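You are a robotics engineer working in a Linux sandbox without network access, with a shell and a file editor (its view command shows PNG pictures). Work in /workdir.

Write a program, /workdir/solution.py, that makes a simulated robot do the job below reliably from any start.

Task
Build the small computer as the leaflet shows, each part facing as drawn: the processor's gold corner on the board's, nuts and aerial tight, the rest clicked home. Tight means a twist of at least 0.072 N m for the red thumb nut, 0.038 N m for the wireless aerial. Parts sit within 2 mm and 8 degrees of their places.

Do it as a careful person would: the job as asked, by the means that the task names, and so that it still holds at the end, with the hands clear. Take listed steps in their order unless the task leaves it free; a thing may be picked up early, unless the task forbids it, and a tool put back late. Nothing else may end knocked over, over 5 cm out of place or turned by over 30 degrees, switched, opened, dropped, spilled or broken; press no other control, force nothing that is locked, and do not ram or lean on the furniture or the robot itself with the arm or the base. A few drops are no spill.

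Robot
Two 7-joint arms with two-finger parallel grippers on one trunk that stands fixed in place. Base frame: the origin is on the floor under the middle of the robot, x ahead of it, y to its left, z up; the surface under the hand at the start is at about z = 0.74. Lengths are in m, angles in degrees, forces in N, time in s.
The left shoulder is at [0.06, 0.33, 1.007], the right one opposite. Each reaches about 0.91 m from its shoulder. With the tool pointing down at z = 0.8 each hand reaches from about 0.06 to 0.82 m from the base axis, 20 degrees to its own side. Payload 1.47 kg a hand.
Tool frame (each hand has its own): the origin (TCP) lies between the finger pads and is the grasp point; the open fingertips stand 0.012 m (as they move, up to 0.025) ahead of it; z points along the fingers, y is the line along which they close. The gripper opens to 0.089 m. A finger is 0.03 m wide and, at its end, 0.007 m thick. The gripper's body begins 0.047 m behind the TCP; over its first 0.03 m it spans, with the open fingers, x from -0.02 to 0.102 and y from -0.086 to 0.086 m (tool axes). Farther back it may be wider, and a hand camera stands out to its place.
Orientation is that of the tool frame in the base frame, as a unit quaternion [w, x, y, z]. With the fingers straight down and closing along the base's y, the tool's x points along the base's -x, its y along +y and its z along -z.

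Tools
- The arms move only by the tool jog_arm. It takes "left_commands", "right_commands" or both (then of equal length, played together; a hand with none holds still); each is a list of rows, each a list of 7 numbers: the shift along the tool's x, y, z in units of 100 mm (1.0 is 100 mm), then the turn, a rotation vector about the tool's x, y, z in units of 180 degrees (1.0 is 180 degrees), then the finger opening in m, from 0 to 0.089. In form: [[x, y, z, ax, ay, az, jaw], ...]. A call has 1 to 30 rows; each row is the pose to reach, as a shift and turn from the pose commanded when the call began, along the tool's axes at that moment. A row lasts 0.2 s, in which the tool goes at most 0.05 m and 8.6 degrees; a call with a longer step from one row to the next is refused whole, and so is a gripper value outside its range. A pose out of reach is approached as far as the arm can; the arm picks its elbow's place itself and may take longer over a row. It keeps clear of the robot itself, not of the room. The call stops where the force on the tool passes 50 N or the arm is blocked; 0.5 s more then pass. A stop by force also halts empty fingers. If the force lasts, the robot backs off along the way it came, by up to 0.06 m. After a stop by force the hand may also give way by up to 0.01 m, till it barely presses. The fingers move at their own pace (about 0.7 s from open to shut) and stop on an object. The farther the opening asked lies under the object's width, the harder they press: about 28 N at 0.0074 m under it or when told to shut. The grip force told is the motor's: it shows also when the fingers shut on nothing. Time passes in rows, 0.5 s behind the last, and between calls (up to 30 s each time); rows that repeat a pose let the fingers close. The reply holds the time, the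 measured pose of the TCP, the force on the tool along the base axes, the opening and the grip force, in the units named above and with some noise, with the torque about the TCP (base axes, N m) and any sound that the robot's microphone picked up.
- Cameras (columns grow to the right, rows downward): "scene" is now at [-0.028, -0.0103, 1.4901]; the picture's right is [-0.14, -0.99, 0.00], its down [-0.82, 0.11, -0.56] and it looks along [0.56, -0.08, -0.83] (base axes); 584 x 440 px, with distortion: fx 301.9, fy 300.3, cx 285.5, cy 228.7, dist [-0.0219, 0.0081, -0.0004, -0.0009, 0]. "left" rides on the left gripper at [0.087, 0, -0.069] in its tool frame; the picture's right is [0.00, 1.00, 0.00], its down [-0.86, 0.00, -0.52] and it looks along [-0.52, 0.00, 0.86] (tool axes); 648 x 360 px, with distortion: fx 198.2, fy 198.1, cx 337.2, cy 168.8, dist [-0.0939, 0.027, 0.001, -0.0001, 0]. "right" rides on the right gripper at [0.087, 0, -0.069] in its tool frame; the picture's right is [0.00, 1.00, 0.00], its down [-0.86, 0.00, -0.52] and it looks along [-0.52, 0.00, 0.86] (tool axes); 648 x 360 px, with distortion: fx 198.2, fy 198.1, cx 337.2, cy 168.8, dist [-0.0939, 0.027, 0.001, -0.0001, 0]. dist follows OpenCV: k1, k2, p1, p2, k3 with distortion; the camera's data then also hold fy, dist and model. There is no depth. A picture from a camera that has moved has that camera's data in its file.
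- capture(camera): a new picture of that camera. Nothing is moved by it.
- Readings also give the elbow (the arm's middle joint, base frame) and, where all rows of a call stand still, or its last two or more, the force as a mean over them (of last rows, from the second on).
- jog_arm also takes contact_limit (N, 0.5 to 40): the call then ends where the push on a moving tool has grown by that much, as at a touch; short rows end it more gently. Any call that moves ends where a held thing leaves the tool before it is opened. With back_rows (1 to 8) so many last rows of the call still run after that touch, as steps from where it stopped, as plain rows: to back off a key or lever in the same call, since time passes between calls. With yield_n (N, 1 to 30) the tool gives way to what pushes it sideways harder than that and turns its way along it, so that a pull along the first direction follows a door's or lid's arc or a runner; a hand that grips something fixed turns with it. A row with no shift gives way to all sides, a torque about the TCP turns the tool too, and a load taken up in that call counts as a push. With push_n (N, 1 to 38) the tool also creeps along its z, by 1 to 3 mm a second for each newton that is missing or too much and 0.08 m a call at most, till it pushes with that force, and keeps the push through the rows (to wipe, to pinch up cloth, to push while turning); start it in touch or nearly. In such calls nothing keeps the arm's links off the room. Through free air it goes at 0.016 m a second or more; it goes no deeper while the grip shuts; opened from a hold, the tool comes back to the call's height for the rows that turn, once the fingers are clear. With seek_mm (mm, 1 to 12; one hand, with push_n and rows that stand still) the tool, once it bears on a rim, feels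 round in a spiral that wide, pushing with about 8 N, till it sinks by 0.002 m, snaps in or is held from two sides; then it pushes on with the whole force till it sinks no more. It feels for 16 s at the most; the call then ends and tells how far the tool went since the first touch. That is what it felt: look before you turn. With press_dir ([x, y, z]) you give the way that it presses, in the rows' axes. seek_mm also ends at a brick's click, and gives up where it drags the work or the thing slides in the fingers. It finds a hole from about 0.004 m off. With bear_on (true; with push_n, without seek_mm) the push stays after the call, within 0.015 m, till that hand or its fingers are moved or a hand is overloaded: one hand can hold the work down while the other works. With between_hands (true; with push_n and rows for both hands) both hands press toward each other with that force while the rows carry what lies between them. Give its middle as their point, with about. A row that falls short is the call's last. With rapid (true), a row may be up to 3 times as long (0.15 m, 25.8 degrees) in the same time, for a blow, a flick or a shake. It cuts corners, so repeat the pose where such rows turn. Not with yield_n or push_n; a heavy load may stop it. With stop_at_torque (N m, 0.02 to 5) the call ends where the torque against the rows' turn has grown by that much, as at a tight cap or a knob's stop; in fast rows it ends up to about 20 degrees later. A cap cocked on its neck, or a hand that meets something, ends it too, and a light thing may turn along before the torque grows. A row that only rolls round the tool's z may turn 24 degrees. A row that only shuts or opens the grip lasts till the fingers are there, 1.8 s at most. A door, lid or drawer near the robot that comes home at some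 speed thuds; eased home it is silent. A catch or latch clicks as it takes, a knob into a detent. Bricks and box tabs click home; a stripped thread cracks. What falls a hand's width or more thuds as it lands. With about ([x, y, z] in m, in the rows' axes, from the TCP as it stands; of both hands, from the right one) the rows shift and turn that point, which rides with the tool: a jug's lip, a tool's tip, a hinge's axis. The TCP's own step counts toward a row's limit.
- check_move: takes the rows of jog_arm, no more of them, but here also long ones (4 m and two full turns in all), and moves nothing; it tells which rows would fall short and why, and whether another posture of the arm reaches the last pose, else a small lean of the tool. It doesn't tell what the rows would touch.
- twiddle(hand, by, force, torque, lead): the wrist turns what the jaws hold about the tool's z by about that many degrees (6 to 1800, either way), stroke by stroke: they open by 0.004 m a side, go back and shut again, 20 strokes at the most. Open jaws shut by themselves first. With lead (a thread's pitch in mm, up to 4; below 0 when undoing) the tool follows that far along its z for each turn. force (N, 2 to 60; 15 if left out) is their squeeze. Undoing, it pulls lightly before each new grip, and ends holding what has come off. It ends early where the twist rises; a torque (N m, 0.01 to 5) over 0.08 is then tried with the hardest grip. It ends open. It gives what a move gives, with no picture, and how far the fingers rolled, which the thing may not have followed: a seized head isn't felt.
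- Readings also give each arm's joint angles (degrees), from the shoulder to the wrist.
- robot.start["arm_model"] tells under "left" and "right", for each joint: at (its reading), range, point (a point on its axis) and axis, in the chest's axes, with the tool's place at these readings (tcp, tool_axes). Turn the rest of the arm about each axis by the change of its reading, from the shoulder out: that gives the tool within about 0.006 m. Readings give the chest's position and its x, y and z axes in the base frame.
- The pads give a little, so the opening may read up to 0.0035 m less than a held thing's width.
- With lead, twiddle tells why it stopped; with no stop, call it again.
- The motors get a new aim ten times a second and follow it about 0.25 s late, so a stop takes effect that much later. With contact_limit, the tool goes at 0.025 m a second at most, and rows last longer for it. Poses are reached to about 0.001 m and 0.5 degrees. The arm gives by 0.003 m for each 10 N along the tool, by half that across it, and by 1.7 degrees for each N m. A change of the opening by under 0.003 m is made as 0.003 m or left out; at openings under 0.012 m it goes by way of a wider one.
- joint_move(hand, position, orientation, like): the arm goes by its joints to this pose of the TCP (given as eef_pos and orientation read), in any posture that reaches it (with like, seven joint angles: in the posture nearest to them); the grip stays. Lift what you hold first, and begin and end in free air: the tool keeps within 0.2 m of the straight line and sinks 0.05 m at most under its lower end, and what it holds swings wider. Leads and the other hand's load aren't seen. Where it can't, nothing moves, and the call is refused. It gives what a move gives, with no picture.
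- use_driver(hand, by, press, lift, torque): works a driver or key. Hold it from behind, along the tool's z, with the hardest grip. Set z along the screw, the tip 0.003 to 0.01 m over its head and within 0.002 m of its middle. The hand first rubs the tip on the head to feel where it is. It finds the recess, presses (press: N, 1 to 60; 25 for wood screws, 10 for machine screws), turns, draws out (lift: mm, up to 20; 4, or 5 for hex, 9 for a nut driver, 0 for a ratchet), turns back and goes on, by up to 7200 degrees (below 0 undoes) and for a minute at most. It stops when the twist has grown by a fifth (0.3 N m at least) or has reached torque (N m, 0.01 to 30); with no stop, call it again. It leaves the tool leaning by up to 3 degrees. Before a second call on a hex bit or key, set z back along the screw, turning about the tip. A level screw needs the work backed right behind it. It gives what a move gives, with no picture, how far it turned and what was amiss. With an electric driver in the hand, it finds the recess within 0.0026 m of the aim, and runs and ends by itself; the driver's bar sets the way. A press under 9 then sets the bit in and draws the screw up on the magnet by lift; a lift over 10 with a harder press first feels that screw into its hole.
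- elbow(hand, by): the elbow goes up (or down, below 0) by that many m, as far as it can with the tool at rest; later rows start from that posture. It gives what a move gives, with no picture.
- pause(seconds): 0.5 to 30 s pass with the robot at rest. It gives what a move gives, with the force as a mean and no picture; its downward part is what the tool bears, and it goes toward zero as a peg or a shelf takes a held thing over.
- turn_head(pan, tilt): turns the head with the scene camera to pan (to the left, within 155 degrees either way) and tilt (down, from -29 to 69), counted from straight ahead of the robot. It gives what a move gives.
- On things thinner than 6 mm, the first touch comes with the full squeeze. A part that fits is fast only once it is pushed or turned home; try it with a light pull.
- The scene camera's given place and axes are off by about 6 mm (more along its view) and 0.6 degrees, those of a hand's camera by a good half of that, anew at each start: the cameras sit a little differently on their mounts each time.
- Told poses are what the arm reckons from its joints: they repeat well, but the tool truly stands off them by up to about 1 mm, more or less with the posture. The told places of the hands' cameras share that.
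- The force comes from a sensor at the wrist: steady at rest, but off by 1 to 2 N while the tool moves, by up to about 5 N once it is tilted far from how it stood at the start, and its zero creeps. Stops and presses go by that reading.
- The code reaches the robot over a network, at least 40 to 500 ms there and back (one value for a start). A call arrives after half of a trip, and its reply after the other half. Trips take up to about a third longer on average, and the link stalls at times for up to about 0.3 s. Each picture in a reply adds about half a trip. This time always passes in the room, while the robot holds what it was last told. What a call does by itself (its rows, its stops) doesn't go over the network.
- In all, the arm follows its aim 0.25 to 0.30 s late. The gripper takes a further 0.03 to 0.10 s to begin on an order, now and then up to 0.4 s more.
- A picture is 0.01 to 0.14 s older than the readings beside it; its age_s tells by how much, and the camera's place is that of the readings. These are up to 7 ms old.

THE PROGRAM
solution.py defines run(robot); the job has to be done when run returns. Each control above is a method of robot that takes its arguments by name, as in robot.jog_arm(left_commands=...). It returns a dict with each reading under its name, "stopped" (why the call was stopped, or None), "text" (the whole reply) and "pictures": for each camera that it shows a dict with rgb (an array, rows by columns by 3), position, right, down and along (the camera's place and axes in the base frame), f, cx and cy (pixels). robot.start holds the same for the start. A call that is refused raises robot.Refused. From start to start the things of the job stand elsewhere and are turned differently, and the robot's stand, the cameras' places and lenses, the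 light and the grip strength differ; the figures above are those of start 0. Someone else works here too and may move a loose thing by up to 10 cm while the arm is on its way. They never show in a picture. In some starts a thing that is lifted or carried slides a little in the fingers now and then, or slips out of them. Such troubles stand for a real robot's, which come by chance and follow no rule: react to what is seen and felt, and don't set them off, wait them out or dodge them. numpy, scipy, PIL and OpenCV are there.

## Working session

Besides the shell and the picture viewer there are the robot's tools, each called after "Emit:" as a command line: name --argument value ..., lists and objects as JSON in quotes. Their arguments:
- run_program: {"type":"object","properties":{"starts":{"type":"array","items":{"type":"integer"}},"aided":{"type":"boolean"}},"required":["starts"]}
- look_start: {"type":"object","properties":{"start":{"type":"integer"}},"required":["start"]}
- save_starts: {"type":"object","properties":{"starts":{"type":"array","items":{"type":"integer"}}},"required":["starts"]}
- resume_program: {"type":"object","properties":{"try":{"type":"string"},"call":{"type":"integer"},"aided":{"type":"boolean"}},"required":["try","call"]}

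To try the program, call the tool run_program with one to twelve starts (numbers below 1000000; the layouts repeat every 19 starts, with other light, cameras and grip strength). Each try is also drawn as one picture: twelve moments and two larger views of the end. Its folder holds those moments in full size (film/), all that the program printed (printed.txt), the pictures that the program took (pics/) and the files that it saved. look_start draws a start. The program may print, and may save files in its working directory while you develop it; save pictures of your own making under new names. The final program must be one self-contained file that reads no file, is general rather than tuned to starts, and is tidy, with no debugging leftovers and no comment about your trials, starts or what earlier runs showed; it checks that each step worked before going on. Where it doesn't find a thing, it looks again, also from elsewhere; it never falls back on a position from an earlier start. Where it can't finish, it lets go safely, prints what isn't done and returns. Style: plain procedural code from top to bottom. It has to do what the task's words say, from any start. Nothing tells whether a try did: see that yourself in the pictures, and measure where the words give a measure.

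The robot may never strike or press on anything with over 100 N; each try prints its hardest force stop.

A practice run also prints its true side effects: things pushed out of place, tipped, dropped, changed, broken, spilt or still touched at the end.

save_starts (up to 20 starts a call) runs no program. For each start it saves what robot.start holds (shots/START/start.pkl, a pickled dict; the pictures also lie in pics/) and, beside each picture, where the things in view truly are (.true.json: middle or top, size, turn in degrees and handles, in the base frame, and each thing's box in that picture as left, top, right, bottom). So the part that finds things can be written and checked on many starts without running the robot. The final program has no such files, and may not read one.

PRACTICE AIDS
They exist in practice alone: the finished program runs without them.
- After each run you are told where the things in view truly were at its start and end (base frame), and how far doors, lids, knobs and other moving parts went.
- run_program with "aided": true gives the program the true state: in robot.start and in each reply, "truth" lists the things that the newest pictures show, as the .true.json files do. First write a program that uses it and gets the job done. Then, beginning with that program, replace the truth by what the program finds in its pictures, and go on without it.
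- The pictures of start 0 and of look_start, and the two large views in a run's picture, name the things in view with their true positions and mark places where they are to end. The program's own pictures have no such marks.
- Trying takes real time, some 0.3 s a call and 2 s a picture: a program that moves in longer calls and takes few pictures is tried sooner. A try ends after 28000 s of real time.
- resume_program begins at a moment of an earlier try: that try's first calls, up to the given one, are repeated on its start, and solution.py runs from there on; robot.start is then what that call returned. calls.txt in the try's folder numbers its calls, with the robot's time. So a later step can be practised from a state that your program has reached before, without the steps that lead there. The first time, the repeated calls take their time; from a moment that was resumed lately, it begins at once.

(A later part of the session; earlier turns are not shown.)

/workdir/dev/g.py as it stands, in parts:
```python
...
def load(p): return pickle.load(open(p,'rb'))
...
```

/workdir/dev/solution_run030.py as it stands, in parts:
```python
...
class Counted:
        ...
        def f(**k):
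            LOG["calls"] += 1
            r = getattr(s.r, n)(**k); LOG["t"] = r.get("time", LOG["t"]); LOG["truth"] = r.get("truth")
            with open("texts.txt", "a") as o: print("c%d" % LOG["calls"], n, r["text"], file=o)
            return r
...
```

Emit:
run_program --starts '[99,100,101,102,103,104,105,106,107,108]'

```text
start 99: the program ran to its end; ended at 1754 s after 678 calls; force stops 0; side effects: none; picture: runs/040_start99/film.png
truly, at the start (base frame, m): open computer frame middle [0.452, 0.004, 0.757], turned -6.0 degrees; blue mainboard middle [0.532, 0.28, 0.781], turned -90.0 degrees; new processor middle [0.372, -0.155, 0.756], turned -90.0 degrees; black spacer middle [0.476, 0.393, 0.747], turned -25.0 degrees; black spacer middle [0.362, 0.483, 0.747], turned 170.0 degrees; black spacer middle [0.643, 0.228, 0.747], turned 40.0 degrees; black spacer middle [0.428, 0.419, 0.747], turned -136.0 degrees; red thumb nut middle [0.343, 0.151, 0.746], turned 23.0 degrees; red thumb nut middle [0.591, 0.15, 0.746], turned 10.0 degrees; red thumb nut middle [0.38, 0.167, 0.746], turned -81.0 degrees; red thumb nut middle [0.396, 0.263, 0.746], turned -70.0 degrees; short memory module middle [0.463, -0.185, 0.761], turned -90.0 degrees; short memory module middle [0.509, -0.185, 0.761], turned -90.0 degrees; finned heat sink middle [0.498, -0.457, 0.757], turned -156.0 degrees; small cooling fan middle [0.384, -0.429, 0.747], turned -83.0 degrees; yellow power module middle [0.575, -0.165, 0.764], turned -90.0 degrees
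truly, at the end (base frame, m): open computer frame middle [0.453, 0.005, 0.757], turned -6.0 degrees; blue mainboard middle [0.433, 0.007, 0.782], turned -6.0 degrees; black spacer middle [0.502, -0.077, 0.759], turned -170.0 degrees; black spacer middle [0.348, -0.061, 0.759], turned 153.0 degrees; red thumb nut middle [0.348, -0.062, 0.774], turned -1.0 degrees; red thumb nut middle [0.501, -0.077, 0.774], turned 71.0 degrees; red thumb nut middle [0.517, 0.076, 0.774], turned -9.0 degrees; red thumb nut middle [0.364, 0.092, 0.774], turned -17.0 degrees; short memory module middle [0.429, -0.033, 0.785], turned -6.0 degrees; short memory module middle [0.426, -0.057, 0.785], turned -6.0 degrees; finned heat sink middle [0.434, 0.021, 0.794], turned 174.0 degrees; small cooling fan middle [0.434, 0.021, 0.814], turned -6.0 degrees; yellow power module middle [0.497, 0.0, 0.79], turned -6.0 degrees; red graphics card middle [0.375, 0.016, 0.805], turned -6.0 degrees; slim system drive middle [0.55, -0.045, 0.805], turned -6.0 degrees; wireless aerial middle [0.563, 0.064, 0.816], turned 32.0 degrees
The computer is built.

start 100: the program ran to its end; ended at 1631 s after 553 calls; force stops 0; side effects: none; picture: runs/040_start100/film.png
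truly, at the start (base frame, m): open computer frame middle [0.375, 0.066, 0.757], turned -180.0 degrees; blue mainboard middle [0.482, 0.28, 0.781], turned -90.0 degrees; new processor middle [0.322, -0.155, 0.756], turned -90.0 degrees; black spacer middle [0.334, 0.305, 0.747], turned 115.0 degrees; black spacer middle [0.332, 0.251, 0.747], turned 82.0 degrees; black spacer middle [0.544, 0.051, 0.747], turned -32.0 degrees; black spacer middle [0.285, 0.264, 0.747], turned 67.0 degrees; red thumb nut middle [0.307, 0.361, 0.746], turned -73.0 degrees; red thumb nut middle [0.374, 0.288, 0.746], turned 57.0 degrees; red thumb nut middle [0.417, 0.408, 0.746], turned -106.0 degrees; red thumb nut middle [0.483, 0.393, 0.746], turned 99.0 degrees; short memory module middle [0.413, -0.185, 0.761], turned -90.0 degrees; short memory module middle [0.459, -0.185, 0.761], turned -90.0 degrees; finned heat sink middle [0.326, -0.402, 0.757], turned -141.0 degrees; small cooling fan middle [0.344, -0.264, 0.747], turned -84.0 degrees; yellow power module middle [0.525, -0.165, 0.764], turned -90.0 degrees
truly, at the end (base frame, m): open computer frame middle [0.374, 0.067, 0.757], turned 179.0 degrees; blue mainboard middle [0.395, 0.068, 0.782], turned 180.0 degrees; black spacer middle [0.471, -0.01, 0.759], turned 74.0 degrees; black spacer middle [0.317, -0.009, 0.759], turned -14.0 degrees; red thumb nut middle [0.318, 0.145, 0.774], turned -16.0 degrees; red thumb nut middle [0.472, 0.143, 0.774], turned 119.0 degrees; red thumb nut middle [0.317, -0.009, 0.774], turned -87.0 degrees; red thumb nut middle [0.471, -0.011, 0.774], turned -179.0 degrees; short memory module middle [0.395, 0.108, 0.785], turned 180.0 degrees; short memory module middle [0.395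, 0.132, 0.785], turned 180.0 degrees; finned heat sink middle [0.395, 0.054, 0.794], turned -1.0 degrees; small cooling fan middle [0.395, 0.054, 0.814], turned 180.0 degrees; yellow power module middle [0.331, 0.068, 0.79], turned 179.0 degrees; red graphics card middle [0.454, 0.064, 0.805], turned 180.0 degrees; slim system drive middle [0.273, 0.108, 0.805], turned 179.0 degrees; wireless aerial middle [0.27, -0.002, 0.816], turned -12.0 degrees
The computer is built.

start 101: the program ran to its end; ended at 1606 s after 593 calls; force stops 0; side effects: none; picture: runs/040_start101/film.png
truly, at the start (base frame, m): open computer frame middle [0.438, 0.14, 0.757], turned -84.0 degrees; blue mainboard middle [0.482, 0.38, 0.781], turned -90.0 degrees; new processor middle [0.322, -0.055, 0.756], turned -90.0 degrees; black spacer middle [0.357, 0.313, 0.747], turned -129.0 degrees; black spacer middle [0.294, 0.196, 0.747], turned 42.0 degrees; black spacer middle [0.6, 0.331, 0.747], turned 2.0 degrees; black spacer middle [0.259, 0.285, 0.747], turned -65.0 degrees; red thumb nut middle [0.6, 0.192, 0.746], turned -35.0 degrees; red thumb nut middle [0.642, 0.408, 0.746], turned 19.0 degrees; red thumb nut middle [0.289, 0.481, 0.746], turned -79.0 degrees; red thumb nut middle [0.299, 0.358, 0.746], turned -33.0 degrees; short memory module middle [0.413, -0.085, 0.761], turned -90.0 degrees; short memory module middle [0.459, -0.085, 0.761], turned -90.0 degrees; finned heat sink middle [0.292, -0.353, 0.757], turned 87.0 degrees; small cooling fan middle [0.382, -0.317, 0.747], turned 14.0 degrees; yellow power module middle [0.525, -0.065, 0.764], turned -90.0 degrees
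truly, at the end (base frame, m): open computer frame middle [0.436, 0.14, 0.757], turned -84.0 degrees; blue mainboard middle [0.435, 0.161, 0.782], turned -84.0 degrees; red thumb nut middle [0.366, 0.075, 0.774], turned 97.0 degrees; red thumb nut middle [0.519, 0.092, 0.774], turned 88.0 degrees; red thumb nut middle [0.503, 0.245, 0.774], turned 7.0 degrees; red thumb nut middle [0.35, 0.228, 0.774], turned 63.0 degrees; short memory module middle [0.395, 0.156, 0.785], turned -84.0 degrees; short memory module middle [0.371, 0.154, 0.785], turned -84.0 degrees; finned heat sink middle [0.449, 0.162, 0.794], turned -84.0 degrees; small cooling fan middle [0.449, 0.162, 0.814], turned -84.0 degrees; yellow power module middle [0.442, 0.097, 0.79], turned -84.0 degrees; red graphics card middle [0.432, 0.22, 0.805], turned -84.0 degrees; slim system drive middle [0.407, 0.034, 0.805], turned -84.0 degrees; wireless aerial middle [0.517, 0.044, 0.816], turned 17.0 degrees
The computer is built.

start 102: the program ran to its end; ended at 2091 s after 889 calls; force stops 0; side effects: none; picture: runs/040_start102/film.png
truly, at the start (base frame, m): open computer frame middle [0.504, 0.021, 0.757], turned 95.0 degrees; blue mainboard middle [0.482, 0.28, 0.781], turned -90.0 degrees; new processor middle [0.322, -0.155, 0.756], turned -90.0 degrees; black spacer middle [0.341, -0.088, 0.747], turned 39.0 degrees; black spacer middle [0.286, 0.214, 0.747], turned -92.0 degrees; black spacer middle [0.412, 0.408, 0.747], turned 11.0 degrees; black spacer middle [0.283, 0.252, 0.747], turned -31.0 degrees; red thumb nut middle [0.333, 0.001, 0.746], turned 125.0 degrees; red thumb nut middle [0.332, 0.223, 0.746], turned 173.0 degrees; red thumb nut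 middle [0.291, 0.356, 0.746], turned -63.0 degrees; red thumb nut middle [0.306, 0.151, 0.746], turned 96.0 degrees; short memory module middle [0.413, -0.185, 0.761], turned -90.0 degrees; short memory module middle [0.459, -0.185, 0.761], turned -90.0 degrees; finned heat sink middle [0.363, -0.338, 0.758], turned -1.0 degrees; small cooling fan middle [0.476, -0.466, 0.747], turned 98.0 degrees; yellow power module middle [0.525, -0.165, 0.764], turned -90.0 degrees
truly, at the end (base frame, m): open computer frame middle [0.502, 0.02, 0.757], turned 95.0 degrees; blue mainboard middle [0.503, 0.0, 0.782], turned 95.0 degrees; black spacer middle [0.587, -0.07, 0.759], turned -66.0 degrees; black spacer middle [0.434, -0.084, 0.759], turned -94.0 degrees; red thumb nut middle [0.587, -0.07, 0.774], turned 179.0 degrees; red thumb nut middle [0.42, 0.07, 0.774], turned -128.0 degrees; red thumb nut middle [0.434, -0.083, 0.774], turned -35.0 degrees; red thumb nut middle [0.574, 0.083, 0.774], turned -161.0 degrees; short memory module middle [0.543, 0.003, 0.785], turned 95.0 degrees; short memory module middle [0.567, 0.005, 0.785], turned 95.0 degrees; finned heat sink middle [0.489, -0.002, 0.794], turned 95.0 degrees; small cooling fan middle [0.489, -0.002, 0.814], turned 95.0 degrees; yellow power module middle [0.498, 0.064, 0.789], turned 95.0 degrees; red graphics card middle [0.505, -0.059, 0.805], turned 95.0 degrees; slim system drive middle [0.533, 0.125, 0.805], turned 95.0 degrees; wireless aerial middle [0.423, 0.117, 0.816], turned 36.0 degrees
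The computer is built.

start 103: the program ran to its end; ended at 1636 s after 639 calls; force stops 0; side effects: none; picture: runs/040_start103/film.png
truly, at the start (base frame, m): open computer frame middle [0.382, 0.125, 0.757], turned -90.0 degrees; blue mainboard middle [0.432, 0.38, 0.781], turned -90.0 degrees; new processor middle [0.272, -0.055, 0.756], turned -90.0 degrees; black spacer middle [0.514, 0.2, 0.747], turned -100.0 degrees; black spacer middle [0.241, 0.171, 0.747], turned 150.0 degrees; black spacer middle [0.255, 0.059, 0.747], turned 66.0 degrees; black spacer middle [0.222, 0.219, 0.747], turned 11.0 degrees; red thumb nut middle [0.562, 0.15, 0.746], turned -8.0 degrees; red thumb nut middle [0.309, 0.301, 0.746], turned -88.0 degrees; red thumb nut middle [0.228, 0.116, 0.746], turned 168.0 degrees; red thumb nut middle [0.301, 0.506, 0.746], turned -95.0 degrees; short memory module middle [0.363, -0.085, 0.761], turned -90.0 degrees; short memory module middle [0.409, -0.085, 0.761], turned -90.0 degrees; finned heat sink middle [0.588, -0.167, 0.757], turned 147.0 degrees; small cooling fan middle [0.477, -0.331, 0.747], turned 103.0 degrees; yellow power module middle [0.475, -0.065, 0.764], turned -90.0 degrees
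truly, at the end (base frame, m): open computer frame middle [0.376, 0.125, 0.757], turned -89.0 degrees; blue mainboard middle [0.376, 0.146, 0.782], turned -89.0 degrees; black spacer middle [0.455, 0.07, 0.759], turned -109.0 degrees; red thumb nut middle [0.455, 0.07, 0.774], turned 91.0 degrees; red thumb nut middle [0.297, 0.22, 0.774], turned 3.0 degrees; red thumb nut middle [0.301, 0.066, 0.774], turned -77.0 degrees; short memory module middle [0.336, 0.145, 0.785], turned -89.0 degrees; short memory module middle [0.312, 0.144, 0.785], turned -89.0 degrees; finned heat sink middle [0.39, 0.146, 0.794], turned -89.0 degrees; small cooling fan middle [0.39, 0.146, 0.814], turned -89.0 degrees; yellow power module middle [0.377, 0.081, 0.79], turned -89.0 degrees; red graphics card middle [0.378, 0.205, 0.805], turned -89.0 degrees; slim system drive middle [0.339, 0.022, 0.805], turned -89.0 degrees; wireless aerial middle [0.449, 0.023, 0.816], turned 12.0 degrees
The computer is built.

start 104: the program ran to its end; ended at 1566 s after 581 calls; force stops 0; side effects: none; picture: runs/040_start104/film.png
truly, at the start (base frame, m): open computer frame middle [0.382, -0.025, 0.757], turned -90.0 degrees; blue mainboard middle [0.432, 0.23, 0.781], turned -90.0 degrees; new processor middle [0.272, -0.205, 0.756], turned -90.0 degrees; black spacer middle [0.392, 0.364, 0.747], turned -93.0 degrees; black spacer middle [0.306, 0.15, 0.747], turned 46.0 degrees; black spacer middle [0.302, 0.336, 0.747], turned 25.0 degrees; black spacer middle [0.256, 0.228, 0.747], turned 165.0 degrees; red thumb nut middle [0.422, 0.125, 0.746], turned -96.0 degrees; red thumb nut middle [0.518, 0.147, 0.746], turned 58.0 degrees; red thumb nut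 middle [0.54, 0.251, 0.746], turned -86.0 degrees; red thumb nut middle [0.3, 0.286, 0.746], turned 30.0 degrees; short memory module middle [0.363, -0.235, 0.761], turned -90.0 degrees; short memory module middle [0.409, -0.235, 0.761], turned -90.0 degrees; finned heat sink middle [0.233, -0.358, 0.757], turned 147.0 degrees; small cooling fan middle [0.427, -0.501, 0.747], turned -60.0 degrees; yellow power module middle [0.475, -0.215, 0.764], turned -90.0 degrees
truly, at the end (base frame, m): open computer frame middle [0.381, -0.025, 0.757], turned -90.0 degrees; blue mainboard middle [0.381, -0.005, 0.782], turned -90.0 degrees; black spacer middle [0.457, -0.082, 0.759], turned -26.0 degrees; red thumb nut middle [0.304, 0.073, 0.774], turned 40.0 degrees; red thumb nut middle [0.303, -0.081, 0.774], turned 126.0 degrees; red thumb nut middle [0.457, -0.082, 0.774], turned -55.0 degrees; red thumb nut middle [0.458, 0.072, 0.774], turned 116.0 degrees; short memory module middle [0.341, -0.005, 0.785], turned -90.0 degrees; short memory module middle [0.317, -0.005, 0.785], turned -90.0 degrees; finned heat sink middle [0.395, -0.005, 0.794], turned 90.0 degrees; small cooling fan middle [0.395, -0.005, 0.814], turned -90.0 degrees; yellow power module middle [0.381, -0.069, 0.79], turned -90.0 degrees; red graphics card middle [0.385, 0.054, 0.805], turned -90.0 degrees; slim system drive middle [0.34, -0.126, 0.805], turned -90.0 degrees; wireless aerial middle [0.45, -0.129, 0.816], turned -41.0 degrees
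The computer is built.

start 105: the program ran to its end; ended at 1507 s after 554 calls; force stops 0; side effects: none; picture: runs/040_start105/film.png
truly, at the start (base frame, m): open computer frame middle [0.477, -0.023, 0.757], turned -91.0 degrees; blue mainboard middle [0.532, 0.23, 0.781], turned -90.0 degrees; new processor middle [0.372, -0.205, 0.756], turned -90.0 degrees; black spacer middle [0.505, 0.371, 0.747], turned 61.0 degrees; black spacer middle [0.393, 0.374, 0.747], turned 153.0 degrees; black spacer middle [0.626, 0.045, 0.747], turned 92.0 degrees; red thumb nut middle [0.346, -0.012, 0.746], turned -31.0 degrees; red thumb nut middle [0.68, 0.236, 0.746], turned -144.0 degrees; red thumb nut middle [0.338, 0.183, 0.746], turned -110.0 degrees; red thumb nut middle [0.323, 0.069, 0.746], turned -121.0 degrees; short memory module middle [0.463, -0.235, 0.761], turned -90.0 degrees; short memory module middle [0.509, -0.235, 0.761], turned -90.0 degrees; finned heat sink middle [0.364, -0.28, 0.757], turned 7.0 degrees; small cooling fan middle [0.346, -0.414, 0.747], turned -17.0 degrees; yellow power module middle [0.575, -0.215, 0.764], turned -90.0 degrees; red graphics card middle [0.508, -0.444, 0.749], turned -115.0 degrees
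truly, at the end (base frame, m): open computer frame middle [0.474, -0.024, 0.757], turned -91.0 degrees; blue mainboard middle [0.474, -0.003, 0.782], turned -91.0 degrees; red thumb nut middle [0.396, -0.079, 0.774], turned 14.0 degrees; red thumb nut middle [0.553, 0.072, 0.774], turned -52.0 degrees; red thumb nut middle [0.55, -0.082, 0.774], turned -57.0 degrees; red thumb nut middle [0.399, 0.075, 0.774], turned -12.0 degrees; short memory module middle [0.434, -0.003, 0.785], turned -91.0 degrees; short memory module middle [0.41, -0.002, 0.785], turned -91.0 degrees; finned heat sink middle [0.488, -0.004, 0.794], turned 89.0 degrees; small cooling fan middle [0.488, -0.004, 0.814], turned -91.0 degrees; yellow power module middle [0.473, -0.068, 0.79], turned -91.0 degrees; red graphics card middle [0.478, 0.056, 0.805], turned -91.0 degrees; slim system drive middle [0.432, -0.125, 0.805], turned -91.0 degrees; wireless aerial middle [0.542, -0.129, 0.816], turned 30.0 degrees
The computer is built.

start 106: the program ran to its end; ended at 1683 s after 580 calls; force stops 0; side effects: none; picture: runs/040_start106/film.png
truly, at the start (base frame, m): open computer frame middle [0.379, -0.045, 0.757], turned -172.0 degrees; blue mainboard middle [0.432, 0.23, 0.781], turned -90.0 degrees; new processor middle [0.272, -0.205, 0.756], turned -90.0 degrees; black spacer middle [0.241, 0.17, 0.747], turned -30.0 degrees; black spacer middle [0.317, 0.231, 0.747], turned -77.0 degrees; black spacer middle [0.261, 0.248, 0.747], turned -98.0 degrees; black spacer middle [0.302, 0.339, 0.747], turned -101.0 degrees; red thumb nut middle [0.303, 0.128, 0.746], turned -156.0 degrees; red thumb nut middle [0.354, 0.391, 0.746], turned 121.0 degrees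; red thumb nut middle [0.435, 0.115, 0.746], turned 172.0 degrees; red thumb nut middle [0.223, 0.123, 0.746], turned -111.0 degrees; short memory module middle [0.363, -0.235, 0.761], turned -90.0 degrees; short memory module middle [0.409, -0.235, 0.761], turned -90.0 degrees; finned heat sink middle [0.28, -0.311, 0.757], turned 4.0 degrees; small cooling fan middle [0.338, -0.473, 0.747], turned -44.0 degrees; yellow power module middle [0.475, -0.215, 0.764], turned -90.0 degrees
truly, at the end (base frame, m): open computer frame middle [0.379, -0.043, 0.757], turned -171.0 degrees; blue mainboard middle [0.399, -0.04, 0.782], turned -171.0 degrees; black spacer middle [0.335, -0.128, 0.759], turned -148.0 degrees; black spacer middle [0.486, -0.103, 0.759], turned -133.0 degrees; red thumb nut middle [0.31, 0.024, 0.774], turned -86.0 degrees; red thumb nut middle [0.487, -0.103, 0.774], turned 155.0 degrees; red thumb nut middle [0.462, 0.049, 0.774], turned -128.0 degrees; red thumb nut middle [0.335, -0.128, 0.774], turned -50.0 degrees; short memory module middle [0.392, 0.0, 0.785], turned -171.0 degrees; short memory module middle [0.388, 0.023, 0.785], turned -171.0 degrees; finned heat sink middle [0.401, -0.054, 0.794], turned 10.0 degrees; small cooling fan middle [0.401, -0.054, 0.814], turned -171.0 degrees; yellow power module middle [0.335, -0.051, 0.79], turned -171.0 degrees; red graphics card middle [0.457, -0.034, 0.805], turned -171.0 degrees; slim system drive middle [0.271, -0.02, 0.805], turned -171.0 degrees; wireless aerial middle [0.287, -0.128, 0.816], turned 52.0 degrees
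The computer is built.

start 107: the program ran to its end; ended at 1789 s after 701 calls; force stops 0; side effects: none; picture: runs/040_start107/film.png
truly, at the start (base frame, m): open computer frame middle [0.431, -0.013, 0.757], turned -84.0 degrees; blue mainboard middle [0.482, 0.23, 0.781], turned -90.0 degrees; new processor middle [0.322, -0.205, 0.756], turned -90.0 degrees; black spacer middle [0.286, -0.081, 0.747], turned 102.0 degrees; black spacer middle [0.595, 0.05, 0.747], turned 0.0 degrees; black spacer middle [0.28, 0.104, 0.747], turned 169.0 degrees; black spacer middle [0.266, 0.324, 0.747], turned 8.0 degrees; red thumb nut middle [0.424, 0.352, 0.746], turned -167.0 degrees; red thumb nut middle [0.265, 0.176, 0.746], turned -45.0 degrees; red thumb nut middle [0.293, 0.263, 0.746], turned -20.0 degrees; short memory module middle [0.413, -0.235, 0.761], turned -90.0 degrees; short memory module middle [0.459, -0.235, 0.761], turned -90.0 degrees; finned heat sink middle [0.361, -0.452, 0.757], turned 95.0 degrees; small cooling fan middle [0.283, -0.427, 0.747], turned 68.0 degrees; yellow power module middle [0.525, -0.215, 0.764], turned -90.0 degrees; red graphics card middle [0.47, -0.442, 0.749], turned -154.0 degrees
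truly, at the end (base frame, m): open computer frame middle [0.429, -0.015, 0.757], turned -84.0 degrees; blue mainboard middle [0.427, 0.005, 0.782], turned -84.0 degrees; black spacer middle [0.343, 0.073, 0.759], turned -79.0 degrees; black spacer middle [0.496, 0.089, 0.759], turned 70.0 degrees; red thumb nut middle [0.512, -0.063, 0.774], turned -116.0 degrees; red thumb nut middle [0.496, 0.09, 0.774], turned -103.0 degrees; red thumb nut middle [0.343, 0.074, 0.774], turned 41.0 degrees; red thumb nut middle [0.359, -0.079, 0.774], turned 8.0 degrees; short memory module middle [0.388, 0.001, 0.785], turned -84.0 degrees; short memory module middle [0.364, -0.002, 0.785], turned -84.0 degrees; finned heat sink middle [0.441, 0.006, 0.794], turned -84.0 degrees; small cooling fan middle [0.441, 0.006, 0.814], turned -84.0 degrees; yellow power module middle [0.434, -0.059, 0.79], turned -84.0 degrees; red graphics card middle [0.425, 0.064, 0.805], turned -84.0 degrees; slim system drive middle [0.4, -0.12, 0.805], turned -84.0 degrees; wireless aerial middle [0.51, -0.111, 0.816], turned -39.0 degrees
The computer is built.

start 108: the program ran to its end; ended at 2015 s after 704 calls; force stops 0; side effects: none; picture: runs/040_start108/film.png
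truly, at the start (base frame, m): open computer frame middle [0.504, 0.023, 0.757], turned 28.0 degrees; blue mainboard middle [0.532, 0.28, 0.781], turned -90.0 degrees; new processor middle [0.372, -0.155, 0.756], turned -90.0 degrees; black spacer middle [0.311, 0.305, 0.747], turned 50.0 degrees; black spacer middle [0.313, 0.144, 0.747], turned -157.0 degrees; black spacer middle [0.399, 0.286, 0.747], turned -44.0 degrees; black spacer middle [0.318, 0.216, 0.747], turned 152.0 degrees; red thumb nut middle [0.322, 0.253, 0.746], turned -103.0 degrees; red thumb nut middle [0.384, 0.344, 0.746], turned 178.0 degrees; red thumb nut middle [0.361, 0.248, 0.746], turned 60.0 degrees; red thumb nut middle [0.414, 0.2, 0.746], turned -14.0 degrees; short memory module middle [0.463, -0.185, 0.761], turned -90.0 degrees; short memory module middle [0.509, -0.185, 0.761], turned -90.0 degrees; finned heat sink middle [0.361, -0.275, 0.757], turned -41.0 degrees; small cooling fan middle [0.512, -0.423, 0.747], turned 50.0 degrees; yellow power module middle [0.575, -0.165, 0.764], turned -90.0 degrees
truly, at the end (base frame, m): open computer frame middle [0.502, 0.025, 0.757], turned 27.0 degrees; blue mainboard middle [0.484, 0.016, 0.782], turned 27.0 degrees; black spacer middle [0.451, -0.087, 0.759], turned 53.0 degrees; black spacer middle [0.588, -0.018, 0.759], turned -77.0 degrees; red thumb nut middle [0.518, 0.119, 0.774], turned -31.0 degrees; red thumb nut middle [0.38, 0.049, 0.774], turned -155.0 degrees; red thumb nut middle [0.588, -0.018, 0.774], turned 131.0 degrees; red thumb nut middle [0.451, -0.088, 0.774], turned 24.0 degrees; short memory module middle [0.503, -0.02, 0.785], turned 27.0 degrees; short memory module middle [0.513, -0.041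, 0.785], turned 27.0 degrees; finned heat sink middle [0.478, 0.029, 0.794], turned 27.0 degrees; small cooling fan middle [0.478, 0.029, 0.814], turned 27.0 degrees; yellow power module middle [0.542, 0.045, 0.79], turned 27.0 degrees; red graphics card middle [0.43, -0.007, 0.805], turned 27.0 degrees; slim system drive middle [0.611, 0.036, 0.805], turned 27.0 degrees; wireless aerial middle [0.563, 0.135, 0.816], turned 3.0 degrees
The computer is built.
```

```bash
cd /workdir && ls runs/040_start103 runs/040_start103/film; ls runs/040_start103/pics | tail -4; ls runs/040_start103/pics | wc -l; df -h /workdir | tail -1
```

```text
runs/040_start103:
calls.txt
film
film.png
pics
printed.txt
solution.py

runs/040_start103/film:
00_0s.png
01_33s.png
02_72s.png
03_97s.png
04_157s.png
05_224s.png
06_310s.png
07_661s.png
08_1032s.png
09_1207s.png
10_1410s.png
11_1636s.png
679_right.json
679_right.png
687_right.json
687_right.png
184
/dev/vda        252G   12G   70G  14% /
```

View /workdir/runs/040_start103/film.png

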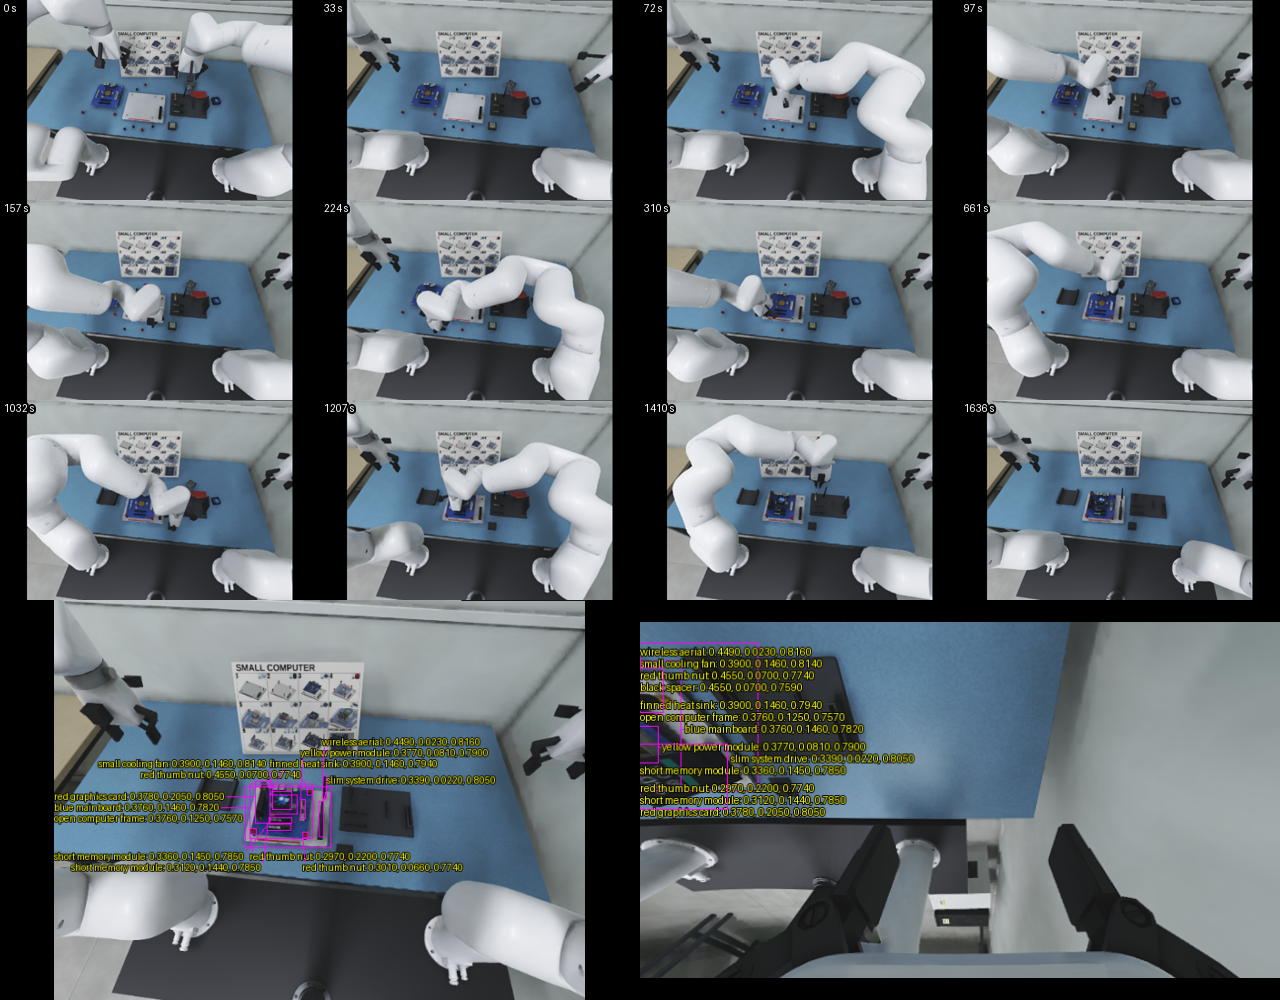

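```bash
cd /workdir && cat > dev/ends.py <<'E'
import sys,glob,cv2,numpy as np
ims=[]
for d in sorted(glob.glob('/workdir/runs/%s_start*'%sys.argv[1]),key=lambda d:int(d.split('start')[-1])):
    fs=sorted(glob.glob(d+'/pics/*t.png'),key=lambda f:int(f.split('/')[-1].split('_')[0]))
    a=cv2.resize(cv2.imread(fs[-1]),(432,240),interpolation=cv2.INTER_AREA)
    b=cv2.imread(sorted(glob.glob(d+'/film/*'))[-1]); b=cv2.resize(b[90:290,130:430],(360,240),interpolation=cv2.INTER_CUBIC)
    im=np.hstack([a,b]); cv2.putText(im,d.split('start')[-1],(4,20),0,.7,(0,255,255),2); ims.append(im)
if len(ims)%2: ims.append(0*ims[0])
cv2.imwrite('/workdir/pics/ends_%s.png'%sys.argv[1],np.vstack([np.hstack(ims[i:i+2]) for i in range(0,len(ims),2)]))
E
python3 dev/ends.py 040; for d in runs/040_start*; do echo $d $(grep -c twiddle $d/calls.txt) $(grep -c capture $d/calls.txt) $(grep -c -i "left the tool" $d/calls.txt); done; sed -n 200,204p runs/040_start102/calls.txt
```

```text
runs/040_start100 18 78 0
runs/040_start101 18 83 0
runs/040_start102 15 115 0
runs/040_start103 16 89 0
runs/040_start104 16 82 0
runs/040_start105 15 78 0
runs/040_start106 18 78 0
runs/040_start107 19 100 0
runs/040_start108 16 101 0
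runs/040_start99 17 96 0
200 321.0 s jog_arm
201 324.4 s jog_arm
202 326.8 s jog_arm
203 327.8 s jog_arm
204 327.8 s capture
```

View /workdir/pics/ends_040.png

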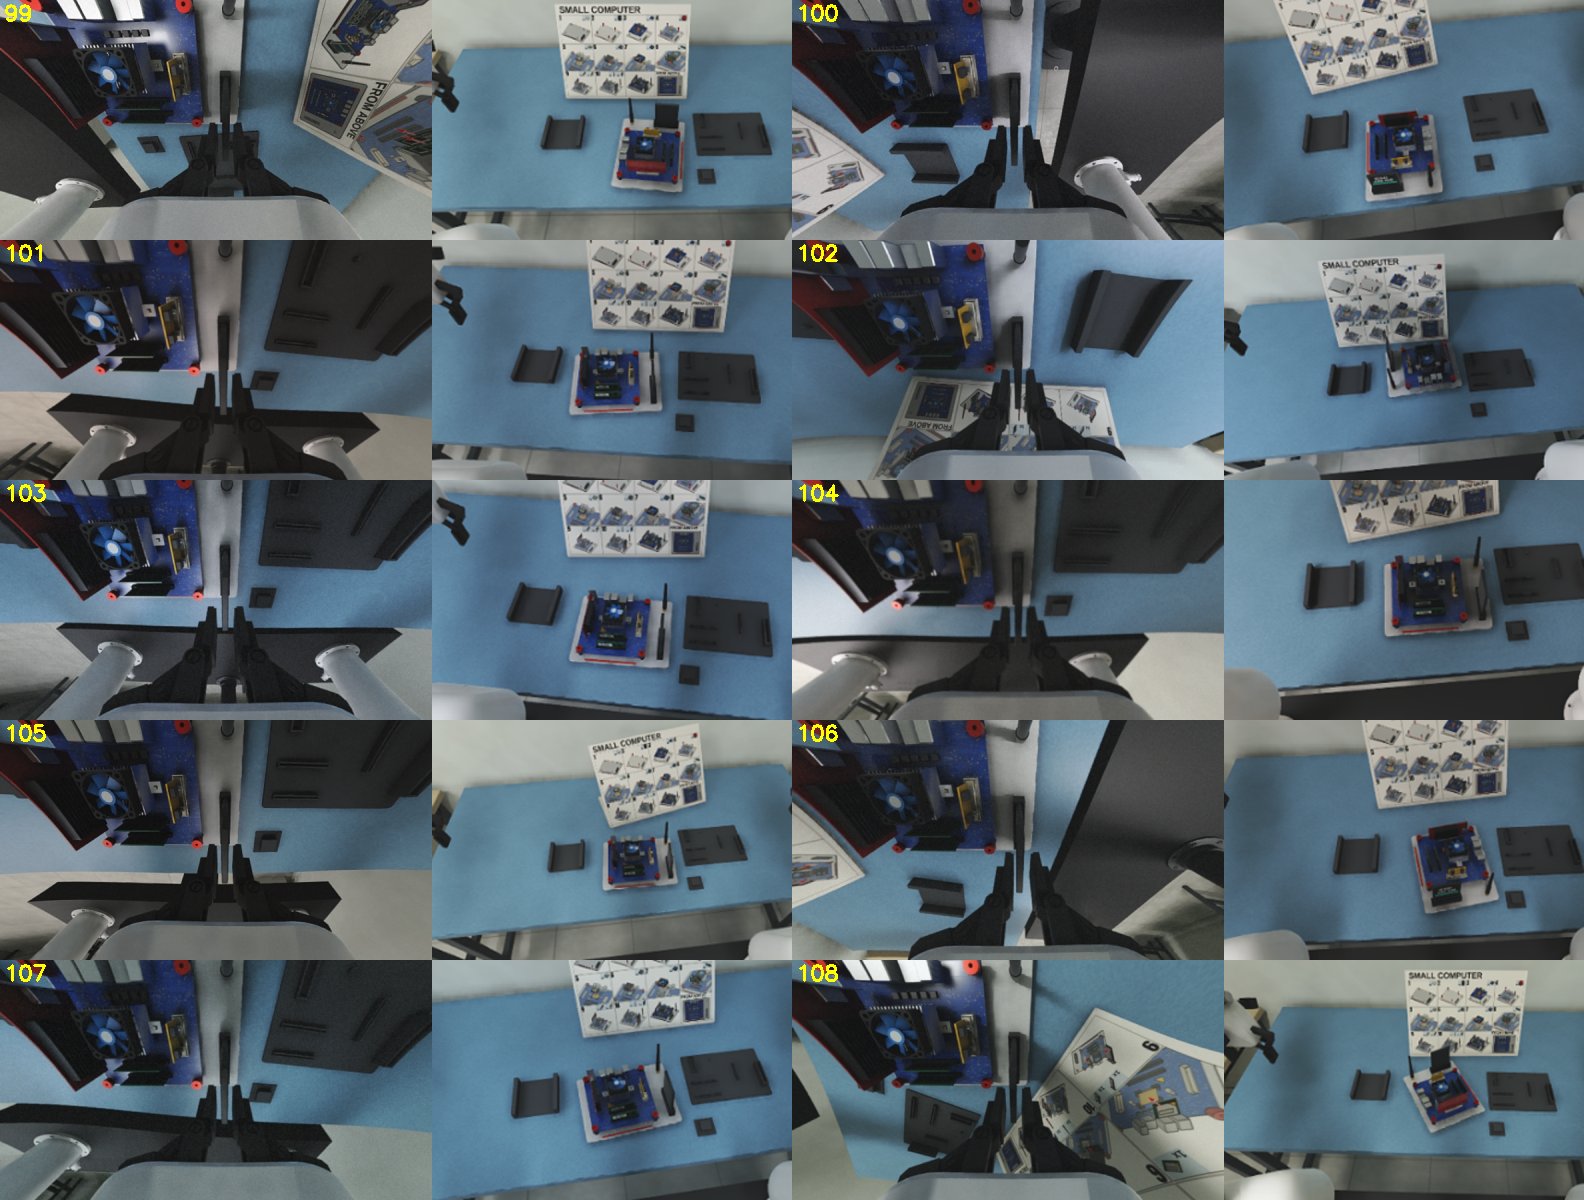

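```bash
cd /workdir && cat > dev/rounds.py <<'E'
# rounds.py RUN: picture before each four-sided search and the first picture of the search
import sys,glob,cv2,json,numpy as np
ims=[]
for d in sorted(glob.glob('/workdir/runs/%s_start*'%sys.argv[1]),key=lambda d:int(d.split('start')[-1])):
    fs=sorted(glob.glob(d+'/pics/*t.png'),key=lambda f:int(f.split('/')[-1].split('_')[0]))[2:]
    js=[json.load(open(f[:-3]+'json')) for f in fs]
    yaw=[np.degrees(np.arctan2(j['right'][1],j['right'][0])) for j in js]
    k=18; last=-9; out=[]
    while k<len(fs)-3:
        st=[(yaw[k+i+1]-yaw[k+i]+180)%360-180 for i in range(3)]
        if all(abs(abs(s)-90)<3 for s in st) and abs(sum(st))>260:
            out.append(k)
            if k>last+4:
                t=[cv2.resize(cv2.imread(fs[i]),(378,210),interpolation=cv2.INTER_AREA) for i in (k-1,k+1)]
                im=np.hstack(t); cv2.putText(im,'%s v%d %s'%(d.split('start')[-1],k,fs[k].split('/')[-1][:3]),(4,20),0,.6,(0,255,255),2); ims.append(im)
            last=k; k+=4
        else: k+=1
    print(d[-8:],len(fs),out)
if len(ims)%2: ims.append(0*ims[0])
cv2.imwrite('/workdir/pics/rounds_%s.png'%sys.argv[1],np.vstack([np.hstack(ims[i:i+2]) for i in range(0,len(ims),2)]))
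E
python3 dev/rounds.py 040; python3 - <<'E'
import glob,cv2,numpy as np
fs=sorted(glob.glob('/workdir/runs/040_start103/pics/*t.png'),key=lambda f:int(f.split('/')[-1].split('_')[0]))
t=[cv2.resize(cv2.imread(fs[i]),(432,240),interpolation=cv2.INTER_AREA) for i in (-4,-5,-7,-8,-10,-11)]
cv2.imwrite('/workdir/pics/nut103.png',np.vstack([np.hstack(t[:3]),np.hstack(t[3:])]))
E
```

```text
_start99 96 [78, 82]
start100 78 []
start101 83 [51]
start102 115 [50, 59, 63, 92, 102]
start103 89 [66]
start104 82 []
start105 78 []
start106 78 []
start107 100 [19, 24, 32, 36]
start108 101 [19, 23, 59, 63]
```

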